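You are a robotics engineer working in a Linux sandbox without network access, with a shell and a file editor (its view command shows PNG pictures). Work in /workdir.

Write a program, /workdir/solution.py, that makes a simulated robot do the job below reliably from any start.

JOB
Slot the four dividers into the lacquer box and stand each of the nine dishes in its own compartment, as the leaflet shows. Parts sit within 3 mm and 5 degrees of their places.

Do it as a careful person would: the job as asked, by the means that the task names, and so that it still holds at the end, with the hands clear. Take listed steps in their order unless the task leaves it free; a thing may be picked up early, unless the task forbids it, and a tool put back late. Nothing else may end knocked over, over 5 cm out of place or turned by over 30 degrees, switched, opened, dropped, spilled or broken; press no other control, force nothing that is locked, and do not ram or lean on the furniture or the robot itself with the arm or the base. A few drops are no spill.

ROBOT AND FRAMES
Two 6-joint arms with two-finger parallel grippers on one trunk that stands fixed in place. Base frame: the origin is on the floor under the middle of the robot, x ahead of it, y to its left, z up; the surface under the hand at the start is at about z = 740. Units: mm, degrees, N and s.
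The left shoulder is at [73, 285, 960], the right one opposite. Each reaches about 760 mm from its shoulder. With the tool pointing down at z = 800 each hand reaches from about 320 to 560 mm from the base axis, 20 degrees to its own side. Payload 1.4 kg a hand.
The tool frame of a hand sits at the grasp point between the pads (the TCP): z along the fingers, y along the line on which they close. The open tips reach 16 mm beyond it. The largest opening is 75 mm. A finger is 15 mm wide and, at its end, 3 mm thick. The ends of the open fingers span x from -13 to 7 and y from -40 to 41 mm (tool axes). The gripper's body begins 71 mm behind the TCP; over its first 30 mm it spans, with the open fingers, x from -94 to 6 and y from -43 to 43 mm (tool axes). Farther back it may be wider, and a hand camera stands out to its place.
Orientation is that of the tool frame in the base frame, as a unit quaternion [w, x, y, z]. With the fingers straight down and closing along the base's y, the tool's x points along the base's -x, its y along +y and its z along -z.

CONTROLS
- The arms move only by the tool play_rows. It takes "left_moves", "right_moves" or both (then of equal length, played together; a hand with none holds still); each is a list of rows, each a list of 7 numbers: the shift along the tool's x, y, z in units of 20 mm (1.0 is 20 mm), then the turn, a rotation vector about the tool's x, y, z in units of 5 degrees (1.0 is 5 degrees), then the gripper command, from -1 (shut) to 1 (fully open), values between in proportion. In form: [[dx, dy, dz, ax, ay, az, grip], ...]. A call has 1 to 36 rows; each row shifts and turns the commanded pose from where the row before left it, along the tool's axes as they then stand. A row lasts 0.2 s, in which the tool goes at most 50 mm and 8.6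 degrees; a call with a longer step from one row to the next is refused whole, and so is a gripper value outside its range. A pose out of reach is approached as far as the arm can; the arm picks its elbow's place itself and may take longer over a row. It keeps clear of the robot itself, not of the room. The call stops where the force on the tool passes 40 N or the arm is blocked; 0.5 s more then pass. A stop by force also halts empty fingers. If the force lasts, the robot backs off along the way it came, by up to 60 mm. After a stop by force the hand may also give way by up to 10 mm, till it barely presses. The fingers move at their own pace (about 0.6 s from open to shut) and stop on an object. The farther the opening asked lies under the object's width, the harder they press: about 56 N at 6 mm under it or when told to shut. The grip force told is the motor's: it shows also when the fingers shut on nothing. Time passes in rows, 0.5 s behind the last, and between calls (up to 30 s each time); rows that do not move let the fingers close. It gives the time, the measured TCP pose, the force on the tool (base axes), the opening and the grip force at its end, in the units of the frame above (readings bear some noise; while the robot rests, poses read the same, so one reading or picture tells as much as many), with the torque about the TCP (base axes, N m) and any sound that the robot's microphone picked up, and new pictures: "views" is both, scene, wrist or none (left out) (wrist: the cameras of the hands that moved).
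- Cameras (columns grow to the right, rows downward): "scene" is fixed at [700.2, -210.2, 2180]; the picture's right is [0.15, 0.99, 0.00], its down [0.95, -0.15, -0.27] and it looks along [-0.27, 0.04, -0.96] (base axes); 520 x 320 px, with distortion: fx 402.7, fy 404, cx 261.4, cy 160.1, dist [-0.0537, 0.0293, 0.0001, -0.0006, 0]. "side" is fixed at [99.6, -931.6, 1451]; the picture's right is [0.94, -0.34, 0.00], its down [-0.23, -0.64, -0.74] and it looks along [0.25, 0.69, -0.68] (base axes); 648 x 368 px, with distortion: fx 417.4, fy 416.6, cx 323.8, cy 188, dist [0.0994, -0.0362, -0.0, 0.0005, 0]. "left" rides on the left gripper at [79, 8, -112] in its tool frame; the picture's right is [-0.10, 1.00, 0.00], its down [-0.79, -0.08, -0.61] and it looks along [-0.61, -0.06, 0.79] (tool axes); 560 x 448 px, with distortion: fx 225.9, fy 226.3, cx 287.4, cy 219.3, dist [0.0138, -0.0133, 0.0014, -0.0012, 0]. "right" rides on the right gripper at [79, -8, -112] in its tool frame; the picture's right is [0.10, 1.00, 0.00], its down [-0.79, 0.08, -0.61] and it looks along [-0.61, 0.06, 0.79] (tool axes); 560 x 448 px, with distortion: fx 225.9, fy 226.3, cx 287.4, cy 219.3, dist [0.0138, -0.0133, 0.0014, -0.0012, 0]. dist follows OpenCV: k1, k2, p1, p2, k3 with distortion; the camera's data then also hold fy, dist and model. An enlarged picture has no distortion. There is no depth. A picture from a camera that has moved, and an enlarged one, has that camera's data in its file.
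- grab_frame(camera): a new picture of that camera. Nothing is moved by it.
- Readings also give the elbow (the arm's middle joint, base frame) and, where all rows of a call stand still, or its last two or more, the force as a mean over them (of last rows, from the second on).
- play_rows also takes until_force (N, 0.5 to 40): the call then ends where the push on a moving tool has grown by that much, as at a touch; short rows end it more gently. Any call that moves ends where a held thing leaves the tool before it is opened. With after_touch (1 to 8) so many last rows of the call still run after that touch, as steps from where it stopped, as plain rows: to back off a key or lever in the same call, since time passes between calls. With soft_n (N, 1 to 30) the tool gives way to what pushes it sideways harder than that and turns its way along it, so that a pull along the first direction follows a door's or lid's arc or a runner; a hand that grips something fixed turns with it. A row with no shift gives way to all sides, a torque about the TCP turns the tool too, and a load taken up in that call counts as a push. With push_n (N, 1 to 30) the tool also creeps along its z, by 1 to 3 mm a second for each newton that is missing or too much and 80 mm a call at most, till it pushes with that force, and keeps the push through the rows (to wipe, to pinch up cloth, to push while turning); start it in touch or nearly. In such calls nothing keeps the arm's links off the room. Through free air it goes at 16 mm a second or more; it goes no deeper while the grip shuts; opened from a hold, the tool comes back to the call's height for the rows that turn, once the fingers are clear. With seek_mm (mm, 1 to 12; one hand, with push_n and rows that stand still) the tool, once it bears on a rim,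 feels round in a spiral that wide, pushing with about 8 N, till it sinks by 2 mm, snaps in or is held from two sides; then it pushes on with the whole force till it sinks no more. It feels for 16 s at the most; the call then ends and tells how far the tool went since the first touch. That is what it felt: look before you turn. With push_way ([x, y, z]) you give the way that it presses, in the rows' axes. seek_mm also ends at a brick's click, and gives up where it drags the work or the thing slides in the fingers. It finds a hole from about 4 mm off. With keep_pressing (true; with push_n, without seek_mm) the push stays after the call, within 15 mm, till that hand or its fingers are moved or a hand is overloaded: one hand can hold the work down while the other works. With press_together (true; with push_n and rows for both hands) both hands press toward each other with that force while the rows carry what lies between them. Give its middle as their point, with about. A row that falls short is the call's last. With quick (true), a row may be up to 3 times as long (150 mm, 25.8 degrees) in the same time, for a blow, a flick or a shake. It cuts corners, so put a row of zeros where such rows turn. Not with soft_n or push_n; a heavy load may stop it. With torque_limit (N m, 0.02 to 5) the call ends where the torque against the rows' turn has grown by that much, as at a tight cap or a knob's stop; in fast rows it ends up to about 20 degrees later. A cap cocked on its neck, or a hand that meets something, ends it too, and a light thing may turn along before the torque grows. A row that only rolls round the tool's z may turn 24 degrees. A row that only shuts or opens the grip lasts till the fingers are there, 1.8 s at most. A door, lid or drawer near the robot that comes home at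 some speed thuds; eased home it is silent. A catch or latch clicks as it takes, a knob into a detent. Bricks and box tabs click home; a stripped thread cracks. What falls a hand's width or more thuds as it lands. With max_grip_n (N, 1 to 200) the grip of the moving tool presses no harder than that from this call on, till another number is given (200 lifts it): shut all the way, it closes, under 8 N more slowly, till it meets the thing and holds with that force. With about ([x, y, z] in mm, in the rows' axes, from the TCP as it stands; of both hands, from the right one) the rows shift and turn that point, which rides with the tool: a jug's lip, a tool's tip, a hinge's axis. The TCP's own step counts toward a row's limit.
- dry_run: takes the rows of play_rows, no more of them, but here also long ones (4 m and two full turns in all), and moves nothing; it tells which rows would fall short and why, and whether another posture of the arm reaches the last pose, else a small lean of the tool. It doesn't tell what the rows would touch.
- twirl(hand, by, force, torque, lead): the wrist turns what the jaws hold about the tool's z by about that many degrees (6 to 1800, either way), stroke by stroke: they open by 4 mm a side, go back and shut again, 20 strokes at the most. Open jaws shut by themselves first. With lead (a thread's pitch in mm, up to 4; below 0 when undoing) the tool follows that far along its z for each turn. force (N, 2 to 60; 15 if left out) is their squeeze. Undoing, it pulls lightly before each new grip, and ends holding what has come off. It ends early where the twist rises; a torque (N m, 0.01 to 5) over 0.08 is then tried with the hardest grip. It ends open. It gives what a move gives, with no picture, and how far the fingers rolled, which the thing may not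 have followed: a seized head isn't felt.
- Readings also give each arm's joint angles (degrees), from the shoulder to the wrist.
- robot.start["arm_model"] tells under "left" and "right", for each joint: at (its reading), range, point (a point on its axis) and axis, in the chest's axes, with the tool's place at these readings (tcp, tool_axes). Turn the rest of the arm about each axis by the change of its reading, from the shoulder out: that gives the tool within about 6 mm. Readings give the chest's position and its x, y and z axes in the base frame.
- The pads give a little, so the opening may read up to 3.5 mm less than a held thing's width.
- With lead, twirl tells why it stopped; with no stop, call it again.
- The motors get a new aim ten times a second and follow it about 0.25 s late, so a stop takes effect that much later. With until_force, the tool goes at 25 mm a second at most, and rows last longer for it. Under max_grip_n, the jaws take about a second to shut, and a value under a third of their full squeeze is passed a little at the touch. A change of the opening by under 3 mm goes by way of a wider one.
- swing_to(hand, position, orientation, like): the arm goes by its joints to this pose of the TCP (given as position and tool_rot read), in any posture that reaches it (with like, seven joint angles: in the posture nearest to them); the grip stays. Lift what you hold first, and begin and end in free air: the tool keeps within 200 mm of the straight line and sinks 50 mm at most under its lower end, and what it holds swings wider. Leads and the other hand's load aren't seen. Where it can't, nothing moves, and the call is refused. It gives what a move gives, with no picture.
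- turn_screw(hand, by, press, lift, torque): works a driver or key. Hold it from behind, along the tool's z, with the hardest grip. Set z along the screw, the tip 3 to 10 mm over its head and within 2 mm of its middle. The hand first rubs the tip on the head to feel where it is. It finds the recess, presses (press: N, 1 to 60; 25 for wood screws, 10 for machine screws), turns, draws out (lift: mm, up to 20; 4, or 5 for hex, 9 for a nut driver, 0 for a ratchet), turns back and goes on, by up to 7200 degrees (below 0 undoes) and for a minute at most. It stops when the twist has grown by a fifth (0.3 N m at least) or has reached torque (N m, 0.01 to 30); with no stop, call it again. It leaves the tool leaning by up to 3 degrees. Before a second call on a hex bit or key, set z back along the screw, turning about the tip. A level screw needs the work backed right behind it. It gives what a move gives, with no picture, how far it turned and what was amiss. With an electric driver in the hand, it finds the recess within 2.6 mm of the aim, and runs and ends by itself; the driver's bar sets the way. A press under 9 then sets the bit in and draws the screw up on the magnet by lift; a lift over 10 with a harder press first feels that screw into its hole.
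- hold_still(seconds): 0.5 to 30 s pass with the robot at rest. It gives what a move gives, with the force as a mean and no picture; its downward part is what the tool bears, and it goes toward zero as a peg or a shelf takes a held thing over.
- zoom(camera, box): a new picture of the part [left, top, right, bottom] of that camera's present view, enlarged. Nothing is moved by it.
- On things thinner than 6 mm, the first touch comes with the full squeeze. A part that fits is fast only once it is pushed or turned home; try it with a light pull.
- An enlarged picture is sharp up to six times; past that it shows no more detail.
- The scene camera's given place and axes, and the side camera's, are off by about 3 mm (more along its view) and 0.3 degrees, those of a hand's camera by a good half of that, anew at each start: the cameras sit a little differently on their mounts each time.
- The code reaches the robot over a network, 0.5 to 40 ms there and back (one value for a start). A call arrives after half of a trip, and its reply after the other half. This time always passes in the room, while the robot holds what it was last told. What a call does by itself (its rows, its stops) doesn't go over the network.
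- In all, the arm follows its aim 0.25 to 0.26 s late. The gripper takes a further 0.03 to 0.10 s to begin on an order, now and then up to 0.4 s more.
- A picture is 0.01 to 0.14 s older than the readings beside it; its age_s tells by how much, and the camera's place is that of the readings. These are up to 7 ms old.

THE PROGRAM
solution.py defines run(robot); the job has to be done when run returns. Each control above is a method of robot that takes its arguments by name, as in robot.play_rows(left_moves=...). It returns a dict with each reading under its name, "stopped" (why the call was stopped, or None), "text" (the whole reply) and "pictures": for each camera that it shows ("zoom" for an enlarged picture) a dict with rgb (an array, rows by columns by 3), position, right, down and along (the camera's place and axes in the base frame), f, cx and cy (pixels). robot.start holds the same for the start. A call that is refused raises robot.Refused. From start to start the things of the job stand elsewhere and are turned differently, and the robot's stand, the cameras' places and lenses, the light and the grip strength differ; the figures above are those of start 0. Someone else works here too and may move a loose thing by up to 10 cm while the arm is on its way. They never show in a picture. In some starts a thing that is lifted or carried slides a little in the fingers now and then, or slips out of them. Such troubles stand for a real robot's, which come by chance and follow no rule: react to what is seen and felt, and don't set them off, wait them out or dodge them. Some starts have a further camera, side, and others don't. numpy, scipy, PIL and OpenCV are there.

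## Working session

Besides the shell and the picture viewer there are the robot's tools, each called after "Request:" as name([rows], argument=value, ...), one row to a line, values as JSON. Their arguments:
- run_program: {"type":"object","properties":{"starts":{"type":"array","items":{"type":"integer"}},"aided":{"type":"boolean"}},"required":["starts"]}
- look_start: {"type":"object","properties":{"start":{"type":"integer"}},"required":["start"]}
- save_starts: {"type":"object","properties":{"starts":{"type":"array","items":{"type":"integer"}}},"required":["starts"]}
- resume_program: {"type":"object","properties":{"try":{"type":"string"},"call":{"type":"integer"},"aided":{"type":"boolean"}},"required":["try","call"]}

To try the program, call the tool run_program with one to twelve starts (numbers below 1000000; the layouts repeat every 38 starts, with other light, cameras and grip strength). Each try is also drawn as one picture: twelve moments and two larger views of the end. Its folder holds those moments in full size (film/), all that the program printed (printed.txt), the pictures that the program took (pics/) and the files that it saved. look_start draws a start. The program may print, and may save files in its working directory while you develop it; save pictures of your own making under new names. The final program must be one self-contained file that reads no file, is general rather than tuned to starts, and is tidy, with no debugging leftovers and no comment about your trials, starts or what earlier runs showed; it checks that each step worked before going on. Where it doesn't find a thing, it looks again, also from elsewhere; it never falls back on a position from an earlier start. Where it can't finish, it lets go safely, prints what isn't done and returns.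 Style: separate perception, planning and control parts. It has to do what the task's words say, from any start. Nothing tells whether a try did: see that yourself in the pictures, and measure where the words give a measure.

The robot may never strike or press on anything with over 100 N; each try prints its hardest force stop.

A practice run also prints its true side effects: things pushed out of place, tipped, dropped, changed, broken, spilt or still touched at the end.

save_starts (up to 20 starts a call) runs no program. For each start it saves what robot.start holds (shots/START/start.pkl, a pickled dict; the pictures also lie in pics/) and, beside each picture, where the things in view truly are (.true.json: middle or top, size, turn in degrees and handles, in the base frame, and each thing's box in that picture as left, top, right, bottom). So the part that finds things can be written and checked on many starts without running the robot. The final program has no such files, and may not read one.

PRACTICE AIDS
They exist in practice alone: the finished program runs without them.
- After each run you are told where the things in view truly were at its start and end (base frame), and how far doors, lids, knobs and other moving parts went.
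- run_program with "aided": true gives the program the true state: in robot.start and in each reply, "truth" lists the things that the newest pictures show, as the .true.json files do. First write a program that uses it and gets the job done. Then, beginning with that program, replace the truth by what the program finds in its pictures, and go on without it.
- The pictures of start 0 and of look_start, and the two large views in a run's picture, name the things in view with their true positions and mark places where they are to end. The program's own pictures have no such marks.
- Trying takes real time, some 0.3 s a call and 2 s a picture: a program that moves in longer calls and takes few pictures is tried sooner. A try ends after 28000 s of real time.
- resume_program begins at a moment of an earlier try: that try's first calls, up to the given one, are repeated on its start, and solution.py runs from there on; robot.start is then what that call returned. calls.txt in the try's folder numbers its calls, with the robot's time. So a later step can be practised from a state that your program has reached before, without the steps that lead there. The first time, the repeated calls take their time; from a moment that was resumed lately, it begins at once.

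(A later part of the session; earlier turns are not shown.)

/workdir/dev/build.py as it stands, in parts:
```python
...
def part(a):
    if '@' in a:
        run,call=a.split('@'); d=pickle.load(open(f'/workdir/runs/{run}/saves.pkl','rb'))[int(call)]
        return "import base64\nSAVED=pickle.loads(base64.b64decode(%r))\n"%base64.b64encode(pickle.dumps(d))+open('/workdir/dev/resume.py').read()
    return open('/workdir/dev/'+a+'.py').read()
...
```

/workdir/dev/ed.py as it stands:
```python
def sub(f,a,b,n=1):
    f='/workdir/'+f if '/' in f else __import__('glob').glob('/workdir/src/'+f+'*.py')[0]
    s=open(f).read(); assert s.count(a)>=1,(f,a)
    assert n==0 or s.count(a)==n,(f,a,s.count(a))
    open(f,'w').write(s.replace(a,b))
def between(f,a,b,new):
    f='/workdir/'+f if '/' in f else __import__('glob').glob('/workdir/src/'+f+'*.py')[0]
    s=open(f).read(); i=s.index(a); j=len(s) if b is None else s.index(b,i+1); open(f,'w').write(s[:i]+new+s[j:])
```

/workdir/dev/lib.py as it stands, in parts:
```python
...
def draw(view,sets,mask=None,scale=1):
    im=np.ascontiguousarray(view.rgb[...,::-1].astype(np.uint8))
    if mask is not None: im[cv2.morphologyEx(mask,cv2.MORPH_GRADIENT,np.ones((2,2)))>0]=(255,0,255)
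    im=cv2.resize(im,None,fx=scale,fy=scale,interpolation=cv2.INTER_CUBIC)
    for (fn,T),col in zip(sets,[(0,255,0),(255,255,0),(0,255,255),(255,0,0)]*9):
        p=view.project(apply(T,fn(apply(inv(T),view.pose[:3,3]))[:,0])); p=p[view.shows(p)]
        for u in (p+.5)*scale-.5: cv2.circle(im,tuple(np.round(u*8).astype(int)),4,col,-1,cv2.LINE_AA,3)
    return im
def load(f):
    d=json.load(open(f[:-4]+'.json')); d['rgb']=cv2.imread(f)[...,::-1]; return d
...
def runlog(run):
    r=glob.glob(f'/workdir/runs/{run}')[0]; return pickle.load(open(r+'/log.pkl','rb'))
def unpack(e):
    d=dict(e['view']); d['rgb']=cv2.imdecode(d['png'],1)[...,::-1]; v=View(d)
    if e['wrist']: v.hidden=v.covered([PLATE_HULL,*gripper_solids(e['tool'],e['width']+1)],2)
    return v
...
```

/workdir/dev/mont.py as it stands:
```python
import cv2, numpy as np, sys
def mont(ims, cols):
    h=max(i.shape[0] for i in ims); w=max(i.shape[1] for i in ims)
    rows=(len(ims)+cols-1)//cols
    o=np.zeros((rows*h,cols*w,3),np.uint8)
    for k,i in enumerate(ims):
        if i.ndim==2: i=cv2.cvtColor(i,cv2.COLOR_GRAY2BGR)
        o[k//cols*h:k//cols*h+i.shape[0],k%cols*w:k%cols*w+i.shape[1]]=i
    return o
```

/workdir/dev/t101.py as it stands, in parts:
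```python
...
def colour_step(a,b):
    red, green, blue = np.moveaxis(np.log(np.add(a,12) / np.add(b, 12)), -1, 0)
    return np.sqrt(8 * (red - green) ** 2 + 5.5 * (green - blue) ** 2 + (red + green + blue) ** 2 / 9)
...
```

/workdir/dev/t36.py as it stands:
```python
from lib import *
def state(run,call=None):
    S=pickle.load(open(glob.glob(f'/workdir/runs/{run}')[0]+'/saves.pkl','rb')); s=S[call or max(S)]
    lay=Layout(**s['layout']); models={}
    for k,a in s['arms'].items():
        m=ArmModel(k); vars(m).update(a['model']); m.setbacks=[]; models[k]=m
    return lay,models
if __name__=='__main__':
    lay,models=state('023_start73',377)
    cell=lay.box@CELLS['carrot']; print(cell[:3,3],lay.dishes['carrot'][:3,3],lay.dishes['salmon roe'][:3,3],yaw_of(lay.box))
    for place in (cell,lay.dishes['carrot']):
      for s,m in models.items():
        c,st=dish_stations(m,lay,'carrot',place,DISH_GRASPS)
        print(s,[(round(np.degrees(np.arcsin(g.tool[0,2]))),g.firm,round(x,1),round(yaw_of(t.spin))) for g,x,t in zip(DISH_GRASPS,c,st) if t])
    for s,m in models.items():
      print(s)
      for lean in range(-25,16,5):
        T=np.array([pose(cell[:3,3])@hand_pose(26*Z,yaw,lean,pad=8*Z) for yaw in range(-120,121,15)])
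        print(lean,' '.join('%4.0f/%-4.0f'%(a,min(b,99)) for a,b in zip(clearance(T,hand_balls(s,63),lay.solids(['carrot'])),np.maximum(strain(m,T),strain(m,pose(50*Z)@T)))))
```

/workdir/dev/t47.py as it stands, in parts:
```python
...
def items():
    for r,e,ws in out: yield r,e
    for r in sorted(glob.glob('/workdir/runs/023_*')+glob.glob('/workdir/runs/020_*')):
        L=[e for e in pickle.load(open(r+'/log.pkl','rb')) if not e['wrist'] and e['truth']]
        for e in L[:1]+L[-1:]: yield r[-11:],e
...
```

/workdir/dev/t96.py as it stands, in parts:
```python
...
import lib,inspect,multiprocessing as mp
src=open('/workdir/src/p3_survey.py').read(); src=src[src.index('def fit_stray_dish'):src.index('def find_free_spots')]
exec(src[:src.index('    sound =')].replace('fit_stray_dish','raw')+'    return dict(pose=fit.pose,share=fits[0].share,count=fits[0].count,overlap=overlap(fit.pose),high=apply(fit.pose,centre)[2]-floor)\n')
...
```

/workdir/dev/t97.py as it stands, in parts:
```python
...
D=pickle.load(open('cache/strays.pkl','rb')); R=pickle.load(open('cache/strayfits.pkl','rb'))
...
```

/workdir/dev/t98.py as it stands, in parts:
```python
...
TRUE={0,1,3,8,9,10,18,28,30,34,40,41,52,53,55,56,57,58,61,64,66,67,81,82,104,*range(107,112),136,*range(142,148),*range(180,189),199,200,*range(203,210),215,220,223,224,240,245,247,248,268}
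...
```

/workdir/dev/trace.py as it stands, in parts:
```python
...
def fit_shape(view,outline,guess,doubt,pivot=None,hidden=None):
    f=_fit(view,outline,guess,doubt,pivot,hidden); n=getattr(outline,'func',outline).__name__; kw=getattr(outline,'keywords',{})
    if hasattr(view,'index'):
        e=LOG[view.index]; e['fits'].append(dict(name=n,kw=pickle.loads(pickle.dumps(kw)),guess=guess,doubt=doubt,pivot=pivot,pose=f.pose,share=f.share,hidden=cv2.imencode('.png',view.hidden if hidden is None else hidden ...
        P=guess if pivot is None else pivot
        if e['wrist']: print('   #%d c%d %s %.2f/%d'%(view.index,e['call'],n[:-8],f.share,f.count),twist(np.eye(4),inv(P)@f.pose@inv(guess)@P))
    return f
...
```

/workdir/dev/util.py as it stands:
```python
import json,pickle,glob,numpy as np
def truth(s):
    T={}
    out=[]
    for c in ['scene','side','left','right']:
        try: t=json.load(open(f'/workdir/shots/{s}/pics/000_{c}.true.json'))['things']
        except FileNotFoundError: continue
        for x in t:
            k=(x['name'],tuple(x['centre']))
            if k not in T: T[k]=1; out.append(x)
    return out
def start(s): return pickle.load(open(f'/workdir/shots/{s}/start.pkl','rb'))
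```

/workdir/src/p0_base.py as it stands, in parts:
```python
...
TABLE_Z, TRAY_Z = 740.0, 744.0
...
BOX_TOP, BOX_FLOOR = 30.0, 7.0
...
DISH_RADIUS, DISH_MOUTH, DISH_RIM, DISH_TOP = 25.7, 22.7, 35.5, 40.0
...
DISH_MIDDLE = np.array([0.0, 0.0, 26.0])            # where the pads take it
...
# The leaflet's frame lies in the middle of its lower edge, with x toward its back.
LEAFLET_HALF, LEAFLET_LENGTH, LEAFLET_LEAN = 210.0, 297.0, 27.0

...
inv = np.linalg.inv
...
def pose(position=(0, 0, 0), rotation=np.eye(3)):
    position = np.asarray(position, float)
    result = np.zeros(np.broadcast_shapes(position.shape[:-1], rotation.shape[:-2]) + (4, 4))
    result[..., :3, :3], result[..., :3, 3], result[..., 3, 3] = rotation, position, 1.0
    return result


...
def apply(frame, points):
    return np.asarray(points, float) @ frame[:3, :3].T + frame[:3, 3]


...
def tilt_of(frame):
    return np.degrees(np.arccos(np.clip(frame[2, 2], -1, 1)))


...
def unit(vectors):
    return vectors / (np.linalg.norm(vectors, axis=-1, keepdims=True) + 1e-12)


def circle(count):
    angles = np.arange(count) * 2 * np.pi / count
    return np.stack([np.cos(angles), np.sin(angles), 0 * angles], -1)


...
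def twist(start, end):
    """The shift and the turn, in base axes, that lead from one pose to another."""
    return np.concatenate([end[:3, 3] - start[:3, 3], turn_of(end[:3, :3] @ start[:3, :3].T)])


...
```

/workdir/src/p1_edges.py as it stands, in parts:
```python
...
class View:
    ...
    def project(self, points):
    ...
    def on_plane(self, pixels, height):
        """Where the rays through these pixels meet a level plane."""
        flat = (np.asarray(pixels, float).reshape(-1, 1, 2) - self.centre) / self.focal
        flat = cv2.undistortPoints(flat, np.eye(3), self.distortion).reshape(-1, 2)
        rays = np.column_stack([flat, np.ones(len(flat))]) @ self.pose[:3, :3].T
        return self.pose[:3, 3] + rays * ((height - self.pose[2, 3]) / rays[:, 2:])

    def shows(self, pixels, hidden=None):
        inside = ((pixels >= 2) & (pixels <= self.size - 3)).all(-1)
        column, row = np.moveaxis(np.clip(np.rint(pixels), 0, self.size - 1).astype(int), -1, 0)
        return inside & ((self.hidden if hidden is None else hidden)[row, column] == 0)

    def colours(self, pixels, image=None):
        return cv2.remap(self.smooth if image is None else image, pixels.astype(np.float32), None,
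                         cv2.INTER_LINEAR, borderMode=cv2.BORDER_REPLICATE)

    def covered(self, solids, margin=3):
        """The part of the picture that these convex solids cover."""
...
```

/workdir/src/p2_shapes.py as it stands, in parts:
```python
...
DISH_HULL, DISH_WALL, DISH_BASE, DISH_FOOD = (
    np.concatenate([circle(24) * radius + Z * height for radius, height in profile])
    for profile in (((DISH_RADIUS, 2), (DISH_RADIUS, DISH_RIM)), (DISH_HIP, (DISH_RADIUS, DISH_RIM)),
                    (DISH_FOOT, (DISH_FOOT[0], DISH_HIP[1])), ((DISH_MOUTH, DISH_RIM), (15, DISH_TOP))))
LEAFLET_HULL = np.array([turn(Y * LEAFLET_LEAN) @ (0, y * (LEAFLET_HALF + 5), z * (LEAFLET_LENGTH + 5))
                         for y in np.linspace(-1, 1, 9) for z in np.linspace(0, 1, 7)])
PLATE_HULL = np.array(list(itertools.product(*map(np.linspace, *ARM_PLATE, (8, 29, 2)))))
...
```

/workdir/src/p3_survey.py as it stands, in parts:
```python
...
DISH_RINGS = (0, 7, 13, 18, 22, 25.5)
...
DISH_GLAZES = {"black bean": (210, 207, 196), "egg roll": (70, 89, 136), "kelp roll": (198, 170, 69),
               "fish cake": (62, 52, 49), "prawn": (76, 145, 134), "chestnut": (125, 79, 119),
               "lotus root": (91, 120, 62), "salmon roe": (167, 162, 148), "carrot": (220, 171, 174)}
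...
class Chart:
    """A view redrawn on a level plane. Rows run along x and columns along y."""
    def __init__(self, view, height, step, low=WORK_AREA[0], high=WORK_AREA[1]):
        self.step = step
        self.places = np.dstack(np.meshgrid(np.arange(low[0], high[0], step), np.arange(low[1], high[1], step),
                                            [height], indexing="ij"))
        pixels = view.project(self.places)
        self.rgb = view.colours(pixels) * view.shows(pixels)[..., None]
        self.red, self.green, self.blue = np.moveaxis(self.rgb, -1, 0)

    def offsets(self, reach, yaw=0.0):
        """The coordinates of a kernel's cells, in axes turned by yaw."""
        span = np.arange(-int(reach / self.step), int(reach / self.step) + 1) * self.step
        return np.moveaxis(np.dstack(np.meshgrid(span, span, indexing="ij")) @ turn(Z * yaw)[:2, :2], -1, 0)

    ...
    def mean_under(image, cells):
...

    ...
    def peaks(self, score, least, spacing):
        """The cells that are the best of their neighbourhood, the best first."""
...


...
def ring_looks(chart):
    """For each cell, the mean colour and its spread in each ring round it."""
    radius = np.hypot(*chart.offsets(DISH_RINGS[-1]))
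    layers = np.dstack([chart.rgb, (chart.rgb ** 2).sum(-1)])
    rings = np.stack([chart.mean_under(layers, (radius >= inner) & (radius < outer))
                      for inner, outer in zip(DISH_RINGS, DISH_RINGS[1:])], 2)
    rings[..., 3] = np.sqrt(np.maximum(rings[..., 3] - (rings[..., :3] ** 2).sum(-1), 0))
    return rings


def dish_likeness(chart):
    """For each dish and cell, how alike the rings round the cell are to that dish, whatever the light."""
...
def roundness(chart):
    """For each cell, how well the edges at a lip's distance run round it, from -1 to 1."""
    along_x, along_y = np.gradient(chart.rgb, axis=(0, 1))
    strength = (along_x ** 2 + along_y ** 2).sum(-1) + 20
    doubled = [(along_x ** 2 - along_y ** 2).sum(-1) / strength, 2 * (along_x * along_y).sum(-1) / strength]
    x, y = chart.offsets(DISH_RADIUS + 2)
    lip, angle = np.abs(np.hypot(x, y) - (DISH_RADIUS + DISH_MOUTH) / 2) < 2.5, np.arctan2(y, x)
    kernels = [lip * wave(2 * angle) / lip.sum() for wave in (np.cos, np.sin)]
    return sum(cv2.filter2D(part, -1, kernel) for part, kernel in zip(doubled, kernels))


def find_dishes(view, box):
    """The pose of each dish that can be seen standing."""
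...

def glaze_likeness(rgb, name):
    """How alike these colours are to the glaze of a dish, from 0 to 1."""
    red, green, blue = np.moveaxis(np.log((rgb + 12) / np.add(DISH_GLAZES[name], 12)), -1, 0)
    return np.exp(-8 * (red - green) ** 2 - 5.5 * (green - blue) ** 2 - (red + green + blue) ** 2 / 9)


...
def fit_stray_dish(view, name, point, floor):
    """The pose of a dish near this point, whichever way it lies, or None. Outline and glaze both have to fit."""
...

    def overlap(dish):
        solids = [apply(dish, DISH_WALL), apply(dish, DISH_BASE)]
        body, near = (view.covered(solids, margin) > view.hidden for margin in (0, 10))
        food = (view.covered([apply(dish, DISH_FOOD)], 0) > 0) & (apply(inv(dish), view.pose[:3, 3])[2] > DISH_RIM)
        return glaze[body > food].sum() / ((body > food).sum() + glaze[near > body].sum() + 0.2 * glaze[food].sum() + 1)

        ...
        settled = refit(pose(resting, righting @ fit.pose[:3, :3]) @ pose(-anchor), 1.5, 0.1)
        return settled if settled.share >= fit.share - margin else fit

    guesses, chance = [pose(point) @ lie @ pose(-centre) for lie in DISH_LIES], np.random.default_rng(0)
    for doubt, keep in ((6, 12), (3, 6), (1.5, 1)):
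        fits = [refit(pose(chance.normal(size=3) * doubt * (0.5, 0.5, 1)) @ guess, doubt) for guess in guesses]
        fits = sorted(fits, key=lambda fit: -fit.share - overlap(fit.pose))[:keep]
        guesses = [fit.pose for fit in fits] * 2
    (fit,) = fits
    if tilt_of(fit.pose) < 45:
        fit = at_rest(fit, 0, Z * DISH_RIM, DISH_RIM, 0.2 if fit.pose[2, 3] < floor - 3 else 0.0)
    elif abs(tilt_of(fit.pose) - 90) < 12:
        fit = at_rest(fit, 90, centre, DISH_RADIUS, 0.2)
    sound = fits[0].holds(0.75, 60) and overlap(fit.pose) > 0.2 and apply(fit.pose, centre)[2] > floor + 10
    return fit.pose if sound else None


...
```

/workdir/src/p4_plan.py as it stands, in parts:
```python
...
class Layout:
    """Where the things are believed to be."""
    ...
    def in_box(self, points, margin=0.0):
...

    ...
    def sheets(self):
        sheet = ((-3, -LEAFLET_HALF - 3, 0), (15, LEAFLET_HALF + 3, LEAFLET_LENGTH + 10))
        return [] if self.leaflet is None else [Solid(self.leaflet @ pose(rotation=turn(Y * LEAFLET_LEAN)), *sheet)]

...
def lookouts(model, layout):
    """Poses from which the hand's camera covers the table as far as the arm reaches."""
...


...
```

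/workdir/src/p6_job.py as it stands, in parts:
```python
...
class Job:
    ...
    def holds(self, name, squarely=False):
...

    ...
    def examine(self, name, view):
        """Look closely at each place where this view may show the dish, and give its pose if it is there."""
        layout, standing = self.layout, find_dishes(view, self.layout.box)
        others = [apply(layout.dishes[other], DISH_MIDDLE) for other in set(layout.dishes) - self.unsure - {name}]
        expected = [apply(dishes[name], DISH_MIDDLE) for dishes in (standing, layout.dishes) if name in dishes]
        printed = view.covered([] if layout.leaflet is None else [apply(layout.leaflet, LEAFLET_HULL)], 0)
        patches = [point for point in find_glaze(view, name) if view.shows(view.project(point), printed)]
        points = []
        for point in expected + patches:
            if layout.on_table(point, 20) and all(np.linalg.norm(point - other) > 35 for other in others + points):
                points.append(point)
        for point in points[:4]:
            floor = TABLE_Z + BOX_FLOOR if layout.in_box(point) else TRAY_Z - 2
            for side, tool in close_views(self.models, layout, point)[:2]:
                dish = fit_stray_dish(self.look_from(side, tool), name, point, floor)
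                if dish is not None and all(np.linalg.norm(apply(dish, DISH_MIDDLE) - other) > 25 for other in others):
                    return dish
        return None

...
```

```bash
cd /workdir/dev; cp -r ../src src_bak_0220; cat ed.py; cat t100.py; cat t97.py; cat t103.py
```

```text
def sub(f,a,b,n=1):
    f='/workdir/'+f if '/' in f else __import__('glob').glob('/workdir/src/'+f+'*.py')[0]
    s=open(f).read(); assert s.count(a)>=1,(f,a)
    assert n==0 or s.count(a)==n,(f,a,s.count(a))
    open(f,'w').write(s.replace(a,b))
def between(f,a,b,new):
    f='/workdir/'+f if '/' in f else __import__('glob').glob('/workdir/src/'+f+'*.py')[0]
    s=open(f).read(); i=s.index(a); j=len(s) if b is None else s.index(b,i+1); open(f,'w').write(s[:i]+new+s[j:])
from t36 import *
import os
if not os.path.exists('cache/lookouts.pkl'):
    out=[]
    for f in sorted(glob.glob('/workdir/runs/0[3-9]*/log.pkl')+glob.glob('/workdir/runs/02[5-9]*/log.pkl')):
        run=f.split('/')[-2]; seen=set()
        if 'SEARCH' not in open(f[:-7]+'printed.txt',errors='ignore').read(): continue
        for i,e in enumerate(runlog(run)):
            if e['wrist'] and abs(e['tool'][2,3]-930)<4 and e.get('leaflet') is not None:
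                key=tuple((e['tool'][:2,3]/40).round())
                if key not in seen: seen.add(key); out.append((run,i,{a:b for a,b in e.items() if a!='fits'}))
    pickle.dump(out,open('cache/lookouts.pkl','wb'))
O=pickle.load(open('cache/lookouts.pkl','rb'))
def ranks(fn):
    res={}
    for run,i,e in O:
        v=unpack(e); lay=Layout(e['box']); printed=v.covered([apply(e['leaflet'],LEAFLET_HULL)],0)
        for n,d in e['dishes'].items():
            m=apply(d,DISH_MIDDLE)
            if lay.in_box(m) or tilt_of(d)>3 or not v.shows(v.project(apply(d,DISH_HULL)),v.hidden|printed).all(): continue
            P=[p for p in fn(v,n) if v.shows(v.project(p),printed) and 130<p[0]<860 and -680<p[1] and all(np.linalg.norm(p-apply(x,DISH_MIDDLE))>35 for k,x in e['dishes'].items() if k!=n)]
            r=next((k for k,p in enumerate(P) if np.linalg.norm((p-m)[:2])<25),9); res.setdefault(n,[]).append(min(r,9))
    for n,r in res.items(): print(n,''.join(map(str,r)))
if __name__=='__main__':
    print(len(O)); ranks(find_glaze)
    lay,models=state('050_start196'); L=runlog('050_start196'); e=L[199]; v=unpack(e); mount=inv(e['tool'])@v.pose; v.hidden=v.covered(gripper_solids(e['tool'],76),2)
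    P=np.array([[x,y,762.] for x in range(800,130,-40) for y in range(200,-700,-20)]); cnt=np.zeros(len(P),int)
    for t in lookouts(models['right'],lay):
        v.pose=t@mount; print(t[:3,3].round(),round(180-tilt_of(t)))
        cnt+=v.shows(v.project(P[:,None]+DISH_HULL[::3]-20*Z)).all(1)&~lay.screened(models['right'],np.array([t]*len(P)),P)&(np.linalg.norm(P-v.pose[:3,3],axis=1)<480)
    for x,row in zip(range(800,130,-40),cnt.reshape(-1,45)): print(x,''.join(map(str,row)))
from lib import *
D=pickle.load(open('cache/strays.pkl','rb')); R=pickle.load(open('cache/strayfits.pkl','rb'))
def crop(o,T,txt,n=96):
    v=unpack(o['e']); c=v.project(apply(T,20*Z)); r=max(22,1.0*np.ptp(v.project(apply(T,DISH_HULL)),axis=0).max()); r=min(r,150); s=n/(2*r)
    M=np.array([[s,0,n/2-s*c[0]],[0,s,n/2-s*c[1]]]); im=cv2.warpAffine(np.ascontiguousarray(v.rgb[...,::-1]).astype(np.uint8),M,(n,n))
    for u in v.project(apply(T,dish_outline(apply(inv(T),v.pose[:3,3]))[::3,0])): cv2.circle(im,tuple(np.clip(M@[*u,1],-5,200).round().astype(int)),0,(0,255,0),-1)
    cv2.putText(im,txt,(1,10),0,.36,(255,255,255)); return im
if __name__=='__main__':
    ids=[k for k,(o,r) in enumerate(zip(D,R)) if r['share']>0.55 and r['overlap']>0.08 and not(o['found'] and (o['next'].startswith('DELIVER') or 'stopped' in o['next']))]
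    print(len(ids)); cv2.imwrite('a.png',mont([crop(D[k],R[k]['pose'],'%d %s'%(k,D[k]['name'][:4])) for k in ids],17))
from t36 import *
e=runlog('050_start196')[199]; v=unpack(e); mount=inv(e['tool'])@v.pose; v.hidden=v.covered(gripper_solids(e['tool'],76),2)
G=np.array([[x,y,762.] for x in range(810,130,-30) for y in range(40,-700,-20)]); root=ARM_ROOT['right']
C=list(itertools.product(range(-60,51,10),(280,340,400,460,520,580),(0,40,-40,80,-80)))
M=[];W=[]
for run in ('050_start196','050_start167','050_start186','050_start169','049_start161'):
    lay,models=state(run); m=models['right']; loc=apply(inv(lay.leaflet),G)
    use=(np.hypot(*(G-root)[:,:2].T)<760)&~((loc[:,0]>-30)&(loc[:,1]>-240))&np.array([lay.on_table(p,-25) for p in G]); rows=[]
    for swing,reach,yaw in C:
        t=viewpoint(m,lay,apply(level_pose(root,-swing),(reach,0,-60)),-(swing+yaw),0)
        if t is None: rows.append(0*use); continue
        v.pose=t@mount
        rows.append(use&v.shows(v.project(G[:,None]+DISH_HULL[::5]-20*Z)).all(1)&~lay.screened(m,np.array([t]*len(G)),G)&(np.linalg.norm(G-v.pose[:3,3],axis=1)<420))
    M.append(np.array(rows,float)); W.append(use*np.where((G[:,0]<250)|(loc[:,0]>-60),3.,1.))
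A=np.hstack(M); w=np.concatenate(W); pick=[]
for k in range(8):
    i=np.argmax(A@w); pick.append(i); print(C[i],(A[i]@w).round()); w=w*np.where(A[i]>0,0.2,1)
for j in (0,1):
    c=M[j][pick].sum(0).astype(int); M[j]=[''.join(str(a) if u else '.' for a,u in zip(r,ur)) for r,ur in zip(c.reshape(-1,37),(W[j]>0).reshape(-1,37))]
for x,a,b in zip(range(810,130,-30),M[0],M[1]): print(x,a,b)
```

```bash
cd /workdir/dev; cat > e1.py <<'EOF'
from ed import *
between('p3','def glaze_likeness','def fit_stray_dish','''def colour_step(first, second):
    """How much two colours differ, in hue more than in brightness."""
    red, green, blue = np.moveaxis(np.log(np.add(first, 12) / np.add(second, 12)), -1, 0)
    return np.sqrt(8 * (red - green) ** 2 + 5.5 * (green - blue) ** 2 + (red + green + blue) ** 2 / 9)


def glaze_likeness(rgb, name):
    return np.exp(-colour_step(rgb, DISH_GLAZES[name]) ** 2)


def find_glaze(view, name, hidden):
    """Places where the glaze of a dish shows in a patch that ends all round, the likeliest first."""
    chart = Chart(view, TABLE_Z + BOX_FLOOR + DISH_RADIUS, 4.0)
    rays = unit(chart.places - view.pose[:3, 3])
    across = unit(np.cross(rays, Y))
    spokes = np.array([x * across + y * np.cross(rays, across) for x, y, _ in circle(12)])
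    rings = [view.project(chart.places + radius * spokes) for radius in (14, 35)]
    inner, outer = (np.array([view.colours(pixels) for pixels in ring]) for ring in rings)
    shown = view.shows(rings[0], hidden)
    alike = (shown * (glaze_likeness(inner, name) - 0.6 * glaze_likeness(outer, name))).mean(0)
    ends = np.percentile(np.where(shown, np.minimum(colour_step(inner, outer) / 0.7, 1), 1), 20, 0)
    return [chart.places[cell] for cell in chart.peaks(cv2.GaussianBlur(alike * ends, (0, 0), 1), 0.06, 30)]


def standing_out(view, silhouette):
    """The step in colour that runs nearly all the way round a silhouette."""
    border = np.argwhere(silhouette > cv2.erode(silhouette, None))[:, ::-1]
    if len(border) < 10:
        return 0.0
    pixels = border[:, None] + unit(border - border.mean(0))[:, None] * np.c_[[-5, -3.5, -2, 2, 3, 4]]
    inside, outside = (part.mean(1) for part in np.split(view.colours(pixels), 2, 1))
    steps = colour_step(inside, outside)[view.shows(pixels).all(1)]
    return np.percentile(steps, 15) if len(steps) >= 10 else 0.0


''')
sub('p3','''    def overlap(dish):
        solids = [apply(dish, DISH_WALL), apply(dish, DISH_BASE)]
        body, near = (view.covered(solids, margin) > view.hidden for margin in (0, 10))
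''','''    def silhouette(dish, margin=0):
        return view.covered([apply(dish, DISH_WALL), apply(dish, DISH_BASE)], margin)

    def overlap(dish):
        body, near = (silhouette(dish, margin) > view.hidden for margin in (0, 10))
''')
sub('p3','''    (fit,) = fits
    if tilt''','''    (fit,) = fits
    contrast = standing_out(view, silhouette(fit.pose))
    if fit.count < 40 or contrast < 0.2 or fit.share + overlap(fit.pose) + min(contrast, 0.45) < 1.4:
        return None
    if tilt''')
sub('p3','''    sound = fits[0].holds(0.75, 60) and overlap(fit.pose) > 0.2 and apply(fit.pose, centre)[2] > floor + 10
    return fit.pose if sound else None
''','''    return fit.pose if 10 < apply(fit.pose, centre)[2] - floor < 58 else None
''')
sub('p6','''        patches = [point for point in find_glaze(view, name) if view.shows(view.project(point), printed)]
        points = []
        for point in expected + patches:
''','''        points = []
        for point in expected + find_glaze(view, name, view.hidden | printed):
''')
EOF
python3 e1.py; ls t9[3-6].py; cat t96.py 2>/dev/null | head -30; cat t95.py | head -30; cat t36.py
```

```text
t93.py
t94.py
t95.py
t96.py
# raw stray fits (no acceptance test) for all collected views
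from lib import *
import lib,inspect,multiprocessing as mp
src=open('/workdir/src/p3_survey.py').read(); src=src[src.index('def fit_stray_dish'):src.index('def find_free_spots')]
exec(src[:src.index('    sound =')].replace('fit_stray_dish','raw')+'    return dict(pose=fit.pose,share=fits[0].share,count=fits[0].count,overlap=overlap(fit.pose),high=apply(fit.pose,centre)[2]-floor)\n')
def one(o):
    cv2.setNumThreads(1); e=o['e']; lay=Layout(e['box']); floor=TABLE_Z+BOX_FLOOR if lay.in_box(o['point']) else TRAY_Z-2
    return dict(raw(unpack(e),o['name'],o['point'],floor),floor=floor)
if __name__=='__main__':
    D=pickle.load(open('cache/strays.pkl','rb'))
    with mp.Pool(2) as P: R=P.map(one,D,4)
    pickle.dump(R,open('cache/strayfits.pkl','wb'))
# collect stray views
from lib import *
import re
out=[]
for f in sorted(glob.glob('/workdir/runs/0[2-9]*/printed.txt')):
    run=f.split('/')[-2]; lines=open(f,errors='ignore').read().split('\n')
    ev=[(k,l) for k,l in enumerate(lines) if l.startswith(' STRAY #')]
    if not ev: continue
    try: L=runlog(run)
    except Exception: continue
    seen={}
    for k,l in ev:
        m=re.match(r' STRAY #(\d+) ([a-z ]+?) \[([^\]]*)\] (.*)',l); i=int(m[1]); p=np.array(m[3].split(),float)
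        key=(m[2],tuple((p[:2]/15).round()),tuple((L[i]['tool'][:3,3]/20).round())); seen[key]=seen.get(key,0)+1
        found=not m[4].startswith('None')
        if seen[key]>(3 if found else 1): continue
        nxt=next((x for x in lines[k+1:] if x.startswith(('TROUBLE',' STRAY','DELIVER_DISH')) and (m[2] in x or 'left the tool' in x)),'')
        out.append(dict(run=run,i=i,name=m[2],point=p,found=found,next=nxt[:70],said=m[4],e={a:b for a,b in L[i].items() if a!='fits'}))
pickle.dump(out,open('cache/strays.pkl','wb')); print(len(out),sum(o['found'] for o in out),len({o['run'] for o in out}))
from lib import *
def state(run,call=None):
    S=pickle.load(open(glob.glob(f'/workdir/runs/{run}')[0]+'/saves.pkl','rb')); s=S[call or max(S)]
    lay=Layout(**s['layout']); models={}
    for k,a in s['arms'].items():
        m=ArmModel(k); vars(m).update(a['model']); m.setbacks=[]; models[k]=m
    return lay,models
if __name__=='__main__':
    lay,models=state('023_start73',377)
    cell=lay.box@CELLS['carrot']; print(cell[:3,3],lay.dishes['carrot'][:3,3],lay.dishes['salmon roe'][:3,3],yaw_of(lay.box))
    for place in (cell,lay.dishes['carrot']):
      for s,m in models.items():
        c,st=dish_stations(m,lay,'carrot',place,DISH_GRASPS)
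        print(s,[(round(np.degrees(np.arcsin(g.tool[0,2]))),g.firm,round(x,1),round(yaw_of(t.spin))) for g,x,t in zip(DISH_GRASPS,c,st) if t])
    for s,m in models.items():
      print(s)
      for lean in range(-25,16,5):
        T=np.array([pose(cell[:3,3])@hand_pose(26*Z,yaw,lean,pad=8*Z) for yaw in range(-120,121,15)])
        print(lean,' '.join('%4.0f/%-4.0f'%(a,min(b,99)) for a,b in zip(clearance(T,hand_balls(s,63),lay.solids(['carrot'])),np.maximum(strain(m,T),strain(m,pose(50*Z)@T)))))
```

```bash
cd /workdir/dev; cat > t104.py <<'EOF'
from lib import *
from t98 import D,R,TRUE
import multiprocessing as mp
TRUE-={14,21,23,24,45,48,49,51}
def one(k):
    cv2.setNumThreads(1); o=D[k]; e=o['e']; lay=Layout(e['box']); floor=TABLE_Z+BOX_FLOOR if lay.in_box(o['point']) else TRAY_Z-2
    return fit_stray_dish(unpack(e),o['name'],o['point'],floor)
if __name__=='__main__':
    t=time.time()
    with mp.Pool(2) as P: A=P.map(one,range(len(D)),4)
    print(time.time()-t,len(D),len(TRUE))
    print('missed',[(k,D[k]['name'],R[k]['count']) for k,a in enumerate(A) if a is None and k in TRUE])
    print('false',[(k,D[k]['name']) for k,a in enumerate(A) if a is not None and k not in TRUE])
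EOF
timeout 560 python3 t104.py
```

```text
413.7695300579071 297 158
missed [(153, 'fish cake', 149), (234, 'fish cake', 141), (247, 'fish cake', 156)]
false []
```

```bash
cd /workdir/dev; cat > t105.py <<'EOF'
from t36 import *
O=pickle.load(open('cache/lookouts.pkl','rb')); FA=pickle.load(open('cache/fallen_scene.pkl','rb'))
def test(v,n,m,e):
    lf=e.get('leaflet'); printed=v.covered([] if lf is None else [apply(lf,LEAFLET_HULL)],0); (m,)=v.on_plane(v.project(m),772.7)
    P=[p for p in find_glaze(v,n,v.hidden|printed) if 130<p[0]<860 and -680<p[1] and all(np.linalg.norm(p-apply(x,DISH_MIDDLE))>35 for k,x in e['dishes'].items() if k!=n)]
    k=next((k for k,p in enumerate(P) if np.linalg.norm((p-m)[:2])<25),None)
    return '%s-'%n[:2] if k is None else '%s%d/%d'%(n[:2],k,len(P))
def part(j):
    s=''
    if j==0:
        t=time.time(); s=' '.join(test(unpack(e),n,m,e) for run,n,m,e in FA)+'\n%.1f\n'%((time.time()-t)/len(FA))
        for run,n,m in (('050_start196','carrot',(779,-320,762.)),('050_start167','chestnut',(177,-268,762.))):
            L=runlog(run); ids=[i for i,e in enumerate(L) if not e['wrist']]; m=np.array(m)
            s+=' '.join(test(unpack(L[i]),n,m,L[i]) for i in (ids[0],ids[-1]))+' | '
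            ids=[i for i,e in enumerate(L) if e['wrist'] and abs(e['tool'][2,3]-930)<5][-12:]
            s+=' '.join(test(unpack(L[i]),n,m,L[i]) for i in ids)+'\n'
        return s
    for run,i,e in O[::2]:
        v=unpack(e); lay=Layout(e['box']); printed=v.covered([apply(e['leaflet'],LEAFLET_HULL)],0)
        for n,d in e['dishes'].items():
            m=apply(d,18*Z)
            if not(lay.in_box(m) or tilt_of(d)>3 or not v.shows(v.project(apply(d,DISH_HULL)),v.hidden|printed).all()): s+=test(v,n,m,e)+' '
    return s
if __name__=='__main__':
    import multiprocessing as mp
    for s in mp.Pool(2).map(part,[0,1]): print(s)
EOF
timeout 560 python3 t105.py
```

```text
bl0/32 eg0/1 eg0/1 ke0/6 fi0/34 lo0/1 bl0/27 eg0/6 ke0/4 fi0/39 eg0/4 pr0/1 bl0/36 eg0/1 ke0/7 ke0/7 ch0/1 sa0/20 eg0/4 fi0/35 fi0/35 bl0/29 ke0/9 sa0/33 lo0/3 fi0/30 fi- fi4/29 eg0/3 lo0/1 lo0/1 ca0/21 ke0/8 ke0/8 ke0/7 fi-
0.6
ca- ca- | ca- ca- ca- ca-
ch- ch- | ch- ch- ch- ch- ch- ch- ch- ch- ch- ch- ch- ch-

ca0/8 lo0/1 eg0/1 sa2/11 lo0/1 ch1/2 fi0/20 sa2/10 eg0/1 ch0/1 bl0/9 fi0/26 pr1/2 ca1/15 ke0/10 eg0/1 fi0/9 bl3/8 ke0/3 eg0/2 sa1/20 fi- ch- ke- eg0/2 sa3/22 fi1/27 ch- eg3/6 ca3/21 pr0/1 bl0/15 ke0/5 pr0/5 lo0/1 bl0/10 fi- eg1/6 pr0/1 ca1/13 
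```

```bash
cd /workdir/dev; cat > t106.py <<'EOF'
from t36 import *
ims=[]
for run,n,m in (('050_start196','carrot',(779,-320,762.)),('050_start167','chestnut',(177,-268,762.))):
    L=runlog(run); ids=[i for i,e in enumerate(L) if not e['wrist']]; v=unpack(L[ids[-1]]); c=v.project(np.array(m)).astype(int); print(c,v.size)
    im=shown(L[ids[-1]],1,False); cv2.circle(im,tuple(c),30,(0,255,0),1); im=cv2.copyMakeBorder(im,200,200,200,200,0)
    ims.append(cv2.resize(im[c[1]+50:c[1]+350,c[0]:c[0]+400],None,fx=1.5,fy=1.5))
cv2.imwrite('a.png',mont(ims,2))
EOF
python3 t106.py
```

```text
[415 487] [1560  960]
[1032  649] [1560  960]
```

View /workdir/dev/a.png

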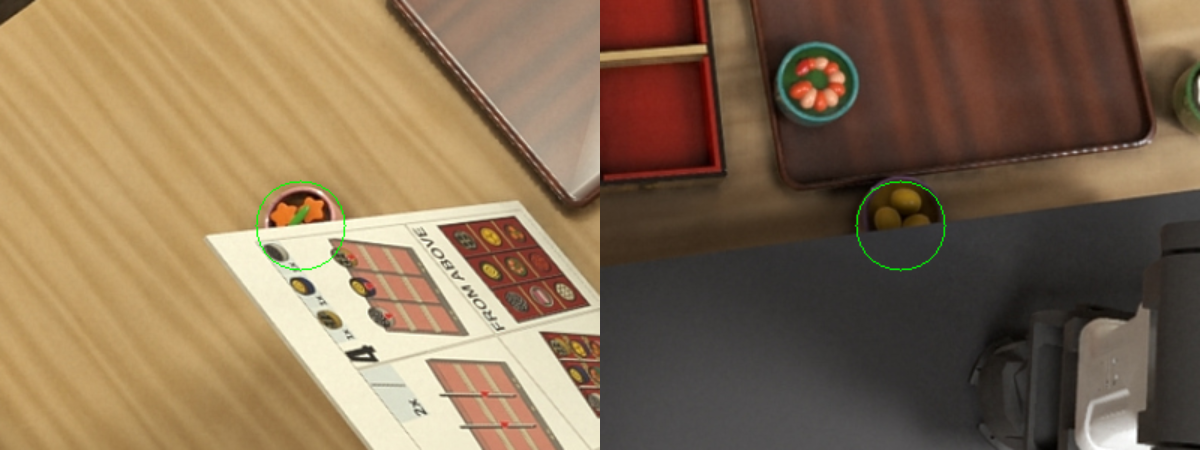

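```bash
cd /workdir/dev; cat > e2.py <<'EOF'
from ed import *
sub('p3','''        self.rgb = view.colours(pixels) * view.shows(pixels)[..., None]
''','''        self.shown = view.shows(pixels)
        self.rgb = view.colours(pixels) * self.shown[..., None]
''')
sub('p3','''    """For each cell, the mean colour and its spread in each ring round it."""
    radius = np.hypot(*chart.offsets(DISH_RINGS[-1]))
    layers = np.dstack([chart.rgb, (chart.rgb ** 2).sum(-1)])
    rings = np.stack([chart.mean_under(layers, (radius >= inner) & (radius < outer))
                      for inner, outer in zip(DISH_RINGS, DISH_RINGS[1:])], 2)
''','''    """For each cell, the mean colour and its spread in what shows of each ring round it."""
    radius = np.hypot(*chart.offsets(DISH_RINGS[-1]))
    layers = np.dstack([chart.rgb, (chart.rgb ** 2).sum(-1), chart.shown])
    rings = np.stack([chart.mean_under(layers, (radius >= inner) & (radius < outer))
                      for inner, outer in zip(DISH_RINGS, DISH_RINGS[1:])], 2)
    rings = rings[..., :4] / np.maximum(rings[..., 4:], 0.05)
''')
sub('p3','''    return sum(cv2.filter2D(part, -1, kernel) for part, kernel in zip(doubled, kernels))
''','''    shown = cv2.erode(np.float32(chart.shown), None)
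    total = sum(cv2.filter2D(part * shown, -1, kernel) for part, kernel in zip(doubled, kernels))
    return total / np.maximum(chart.mean_under(shown, lip), 0.4)
''')
EOF
python3 e2.py; cat > t107.py <<'EOF'
from t36 import *
ims=[]
for run,n,m in (('050_start196','carrot',(779,-320,762.)),('050_start167','chestnut',(177,-268,762.))):
    L=runlog(run); ids=[i for i,e in enumerate(L) if not e['wrist']]; e=L[ids[-1]]; v=unpack(e); lay,models=state(run); print(models['right'].base[:3,3],models['left'].base[:3,3])
    for mg in (0,2):
        v.hidden=v.covered([apply(e['leaflet'],LEAFLET_HULL),apply(models['right'].base,PLATE_HULL)],mg)
        ch=Chart(v,TRAY_Z-2+DISH_RIM,1.6); S=dish_likeness(ch); near=np.linalg.norm((ch.places-m)[...,:2],axis=-1)<15
        print({k:s[near].max().round(2) for k,s in S.items()},roundness(ch)[near].max())
        d=find_dishes(v,e['box']); print({k:x[:2,3].round().tolist() for k,x in d.items()})
    c=v.project(np.array(m)).astype(int); im=draw(v,[],v.hidden);  im=cv2.copyMakeBorder(im,200,200,200,200,0)
    ims.append(cv2.resize(im[c[1]+50:c[1]+350,c[0]:c[0]+400],None,fx=1.5,fy=1.5))
cv2.imwrite('a.png',mont(ims,2))
EOF
python3 t107.py
```

```text
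[-7.97  5.47 -0.  ] [-2.9  13.55 -0.  ]
{'black bean': np.float32(0.77), 'egg roll': np.float32(0.34), 'kelp roll': np.float32(0.65), 'fish cake': np.float32(0.25), 'prawn': np.float32(0.68), 'chestnut': np.float32(0.51), 'lotus root': np.float32(0.26), 'salmon roe': np.float32(0.62), 'carrot': np.float32(0.67)} 0.6797257
{'salmon roe': [332.0, -36.0], 'chestnut': [406.0, -120.0], 'egg roll': [489.0, -46.0], 'lotus root': [338.0, 44.0], 'black bean': [496.0, 32.0], 'fish cake': [416.0, 35.0], 'prawn': [411.0, -41.0], 'kelp roll': [485.0, -125.0]}
{'black bean': np.float32(0.85), 'egg roll': np.float32(0.17), 'kelp roll': np.float32(0.6), 'fish cake': np.float32(0.11), 'prawn': np.float32(0.52), 'chestnut': np.float32(0.42), 'lotus root': np.float32(0.14), 'salmon roe': np.float32(0.51), 'carrot': np.float32(0.54)} 0.605236
{'salmon roe': [332.0, -36.0], 'chestnut': [406.0, -120.0], 'egg roll': [489.0, -46.0], 'lotus root': [338.0, 44.0], 'black bean': [496.0, 32.0], 'fish cake': [416.0, 35.0], 'prawn': [411.0, -41.0], 'kelp roll': [485.0, -125.0]}
[ 4.89 14.85 -0.  ] [11.35 16.23 -0.  ]
{'black bean': np.float32(0.53), 'egg roll': np.float32(0.78), 'kelp roll': np.float32(0.63), 'fish cake': np.float32(0.61), 'prawn': np.float32(0.89), 'chestnut': np.float32(0.92), 'lotus root': np.float32(0.61), 'salmon roe': np.float32(0.78), 'carrot': np.float32(0.9)} 0.8003289
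{'egg roll': [553.0, -468.0], 'fish cake': [374.0, -499.0], 'carrot': [475.0, -350.0], 'salmon roe': [506.0, -268.0], 'lotus root': [234.0, -489.0], 'prawn': [274.0, -228.0], 'black bean': [372.0, -409.0], 'kelp roll': [379.0, -323.0], 'chestnut': [182.0, -266.0]}
{'black bean': np.float32(0.57), 'egg roll': np.float32(0.79), 'kelp roll': np.float32(0.62), 'fish cake': np.float32(0.62), 'prawn': np.float32(0.88), 'chestnut': np.float32(0.93), 'lotus root': np.float32(0.61), 'salmon roe': np.float32(0.79), 'carrot': np.float32(0.91)} 0.7993593
{'egg roll': [553.0, -468.0], 'fish cake': [374.0, -499.0], 'carrot': [475.0, -350.0], 'salmon roe': [506.0, -268.0], 'lotus root': [234.0, -489.0], 'prawn': [274.0, -228.0], 'black bean': [372.0, -409.0], 'kelp roll': [379.0, -323.0], 'chestnut': [182.0, -266.0]}
```

View /workdir/dev/a.png

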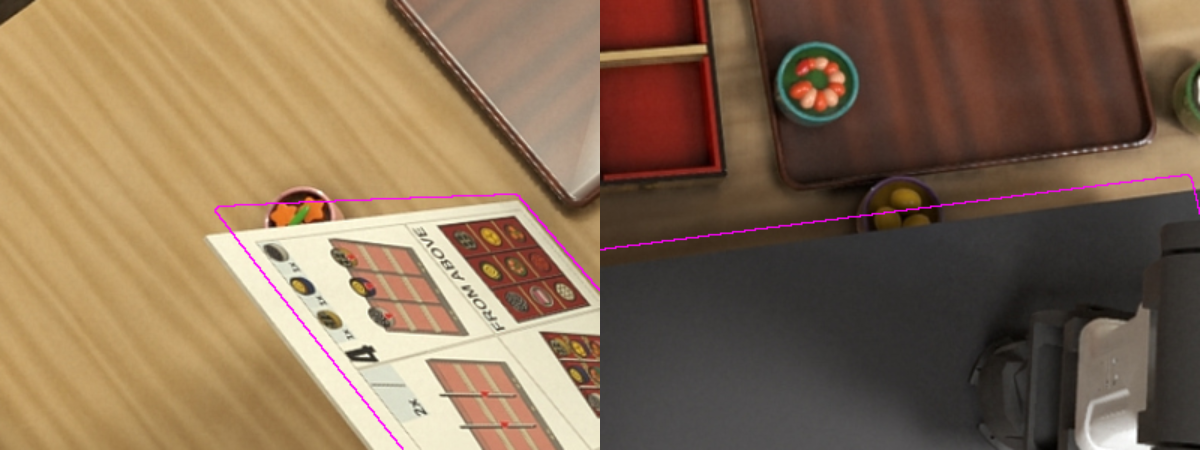

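```bash
cd /workdir/dev; cat > t108.py <<'EOF'
from t36 import *
import os
if not os.path.exists('cache/firsts.pkl'):
    out=[]
    for f in sorted(glob.glob('/workdir/runs/04[2-9]*/log.pkl')+glob.glob('/workdir/runs/05*/log.pkl')):
        run=f.split('/')[-2]; L=[e for e in runlog(run) if not e['wrist']]
        try: base=state(run)[1]['right'].base
        except Exception: continue
        if len(L)>2: out.append((run,base,[{a:b for a,b in e.items() if a!='fits'} for e in (L[1],L[-1])]))
    pickle.dump(out,open('cache/firsts.pkl','wb'))
F=pickle.load(open('cache/firsts.pkl','rb'))
if __name__=='__main__':
  for run,base,(e,_) in F:
    v=unpack(e); lf=e['leaflet']
    if lf is None: print(run,None); continue
    a=fit_shape(v,leaflet_outline,lf,(1,1,.01,.01,.01,.3)); b=fit_shape(v,leaflet_outline,lf,(6,10,.01,.01,4,2))
    print(run,'%.2f %.2f'%(a.share,b.share),b.count,twist(np.eye(4),inv(lf)@b.pose)[[0,1,4,5]].round(1))
EOF
python3 t108.py | column -c 200
```

```text
bash: column: command not found
Exception ignored on flushing sys.stdout:
BrokenPipeError: [Errno 32] Broken pipe
```

```bash
cd /workdir/dev; python3 t108.py | sed 's/^0.._start//' | paste - - - 
```

```text
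120 0.71 1.00 173 [-0.1 -0.6  2.2 -0. ]	72 0.92 1.00 173 [-0.1 -0.3  1.3 -0. ]	120 0.71 1.00 173 [-0.1 -0.6  2.2 -0. ]
34 0.89 1.00 173 [-0.1 -0.6  2.4 -0.1]	45 0.64 1.00 173 [-0.1  0.4  2.7 -0. ]	50 0.97 1.00 173 [-0.1 -0.   1.1  0. ]
62 0.71 1.00 166 [-0.1  0.2  2.6  0. ]	66 0.82 1.00 173 [-0.2 -0.8  2.6 -0.1]	72 0.92 1.00 173 [-0.1 -0.3  1.3 -0. ]
110 0.92 1.00 173 [-0.1 -0.4  1.9 -0.1]	120 0.71 1.00 173 [-0.1 -0.6  2.2 -0. ]	34 0.90 1.00 173 [-0.1 -0.6  2.4 -0.1]
66 0.82 1.00 173 [-0.2 -0.8  2.6 -0.1]	72 0.92 1.00 173 [-0.1 -0.3  1.3 -0. ]	82 0.75 1.00 173 [-0.2  0.4  2.3  0.1]
127 0.80 0.90 163 [-0.1  0.6  1.4 -0. ]	128 0.80 1.00 173 [-0.1  0.   2.7  0. ]	129 0.84 0.95 173 [-0.1 -0.4  1.9 -0. ]
130 0.83 1.00 173 [-0.1  0.3  2.4 -0. ]	131 0.77 1.00 173 [-3.9 -2.3  2.8  1.5]	132 0.91 1.00 173 [-5.8 -0.   2.9 -0.1]
133 1.00 1.00 173 [-0.  -0.1 -0.1  0. ]	134 0.82 1.00 168 [-0.1  0.4  2.7  0.1]	135 0.83 1.00 173 [-0.1  1.8  2.5  0.2]
136 0.90 0.90 165 [-0.   0.1  0.6  0. ]	148 0.87 1.00 173 [-0.1 -0.2  2.9 -0. ]	158 0.84 0.91 173 [-0.1 -1.   1.5 -0. ]
137 0.85 1.00 168 [-0.1 -0.2  1.9 -0. ]	138 0.95 1.00 173 [-0.1  0.1  1.1  0. ]	139 0.92 1.00 173 [-0.1  0.1  1.8  0. ]
140 0.88 0.87 173 [-0.   0.3  0.8  0.1]	141 0.84 1.00 173 [-0.1  0.1  2.9  0. ]	143 0.93 1.00 173 [-0.1  0.1  1.3  0. ]
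144 0.89 0.90 169 [-0.   0.2  0.7  0. ]	145 0.93 0.92 173 [-0.  -0.1  0.3 -0. ]	146 0.86 0.88 173 [-0.  -0.2  0.8 -0.1]
147 0.72 1.00 173 [-0.1 -0.3  2.4  0. ]	149 0.81 1.00 173 [-0.   2.   2.8  0.1]	150 0.94 0.95 165 [ 0.  -0.1 -0.1  0. ]
151 0.88 0.99 173 [-0.1  0.1  1.7  0. ]	152 0.85 1.00 173 [-7.8  0.   3.6  0.1]	153 0.78 1.00 173 [-0.  -0.6  2.9 -0. ]
154 0.70 1.00 157 [-0.1 -0.1  2.8  0. ]	155 0.73 1.00 173 [-0.1 -0.7  2.7 -0. ]	156 0.82 1.00 173 [-0.1 -0.5  2.4 -0.1]
157 0.73 0.91 163 [-0.  -1.   1.8  0. ]	159 0.79 1.00 173 [-0.1 -0.1  2.7  0. ]	160 0.93 1.00 164 [-0.1 -0.1  1.3 -0. ]
161 0.86 1.00 173 [-0.1  0.3  2.   0.1]	162 0.90 1.00 167 [-0.1  0.1  1.8  0. ]	163 0.71 0.93 152 [-0.1 -0.   1.7  0. ]
165 0.78 0.99 169 [-0.1 -0.2  2.5  0. ]	166 0.98 1.00 173 [-0.1  0.   1.1  0. ]	167 0.71 0.91 173 [ 0.1  7.1  5.1 -0.1]
168 0.86 0.95 167 [-0.1  0.6  1.6  0. ]	169 0.84 1.00 171 [-0.1 -0.2  2.1 -0. ]	170 0.86 1.00 173 [-0.1 -0.1  2.1 -0. ]
171 0.93 1.00 173 [-0.2 -0.   1.6 -0. ]	172 0.80 0.92 173 [-0.1 -0.1  2.5  0. ]	186 0.91 0.92 173 [-0.1 -0.1  0.7 -0.1]
196 0.80 1.00 173 [-0.1  0.   2.9 -0. ]		
```

```bash
cd /workdir/dev; cat > e3.py <<'EOF'
from ed import *
sub('p0','210.0, 297.0, 27.0','210.0, 297.0, 30.0')
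sub('p4','sheet = ((-3, -LEAFLET_HALF - 3, 0)','sheet = ((-6, -LEAFLET_HALF - 3, 0)')
EOF
python3 e3.py; sed -i "s/apply(e\['leaflet'\],LEAFLET_HULL)/apply(find_leaflet(unpack(e)),LEAFLET_HULL)/; s/for mg in (0,2)/for mg in (0,)/; s/s\[near\].max().round(2)/round(float(s[near].max()),2)/" t107.py; python3 t107.py
```

```text
[-7.97  5.47 -0.  ] [-2.9  13.55 -0.  ]
{'black bean': 0.55, 'egg roll': 0.8, 'kelp roll': 0.77, 'fish cake': 0.63, 'prawn': 0.84, 'chestnut': 0.91, 'lotus root': 0.6, 'salmon roe': 0.86, 'carrot': 0.98} 0.8648279
{'salmon roe': [332.0, -36.0], 'chestnut': [406.0, -120.0], 'egg roll': [489.0, -46.0], 'lotus root': [338.0, 44.0], 'carrot': [776.0, -317.0], 'black bean': [496.0, 32.0], 'fish cake': [416.0, 35.0], 'prawn': [411.0, -41.0], 'kelp roll': [485.0, -125.0]}
[ 4.89 14.85 -0.  ] [11.35 16.23 -0.  ]
{'black bean': 0.53, 'egg roll': 0.78, 'kelp roll': 0.63, 'fish cake': 0.61, 'prawn': 0.89, 'chestnut': 0.92, 'lotus root': 0.61, 'salmon roe': 0.78, 'carrot': 0.9} 0.8003289
{'egg roll': [553.0, -468.0], 'fish cake': [374.0, -499.0], 'carrot': [475.0, -350.0], 'salmon roe': [506.0, -268.0], 'lotus root': [234.0, -489.0], 'prawn': [274.0, -228.0], 'black bean': [372.0, -409.0], 'kelp roll': [379.0, -323.0], 'chestnut': [182.0, -266.0]}
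```

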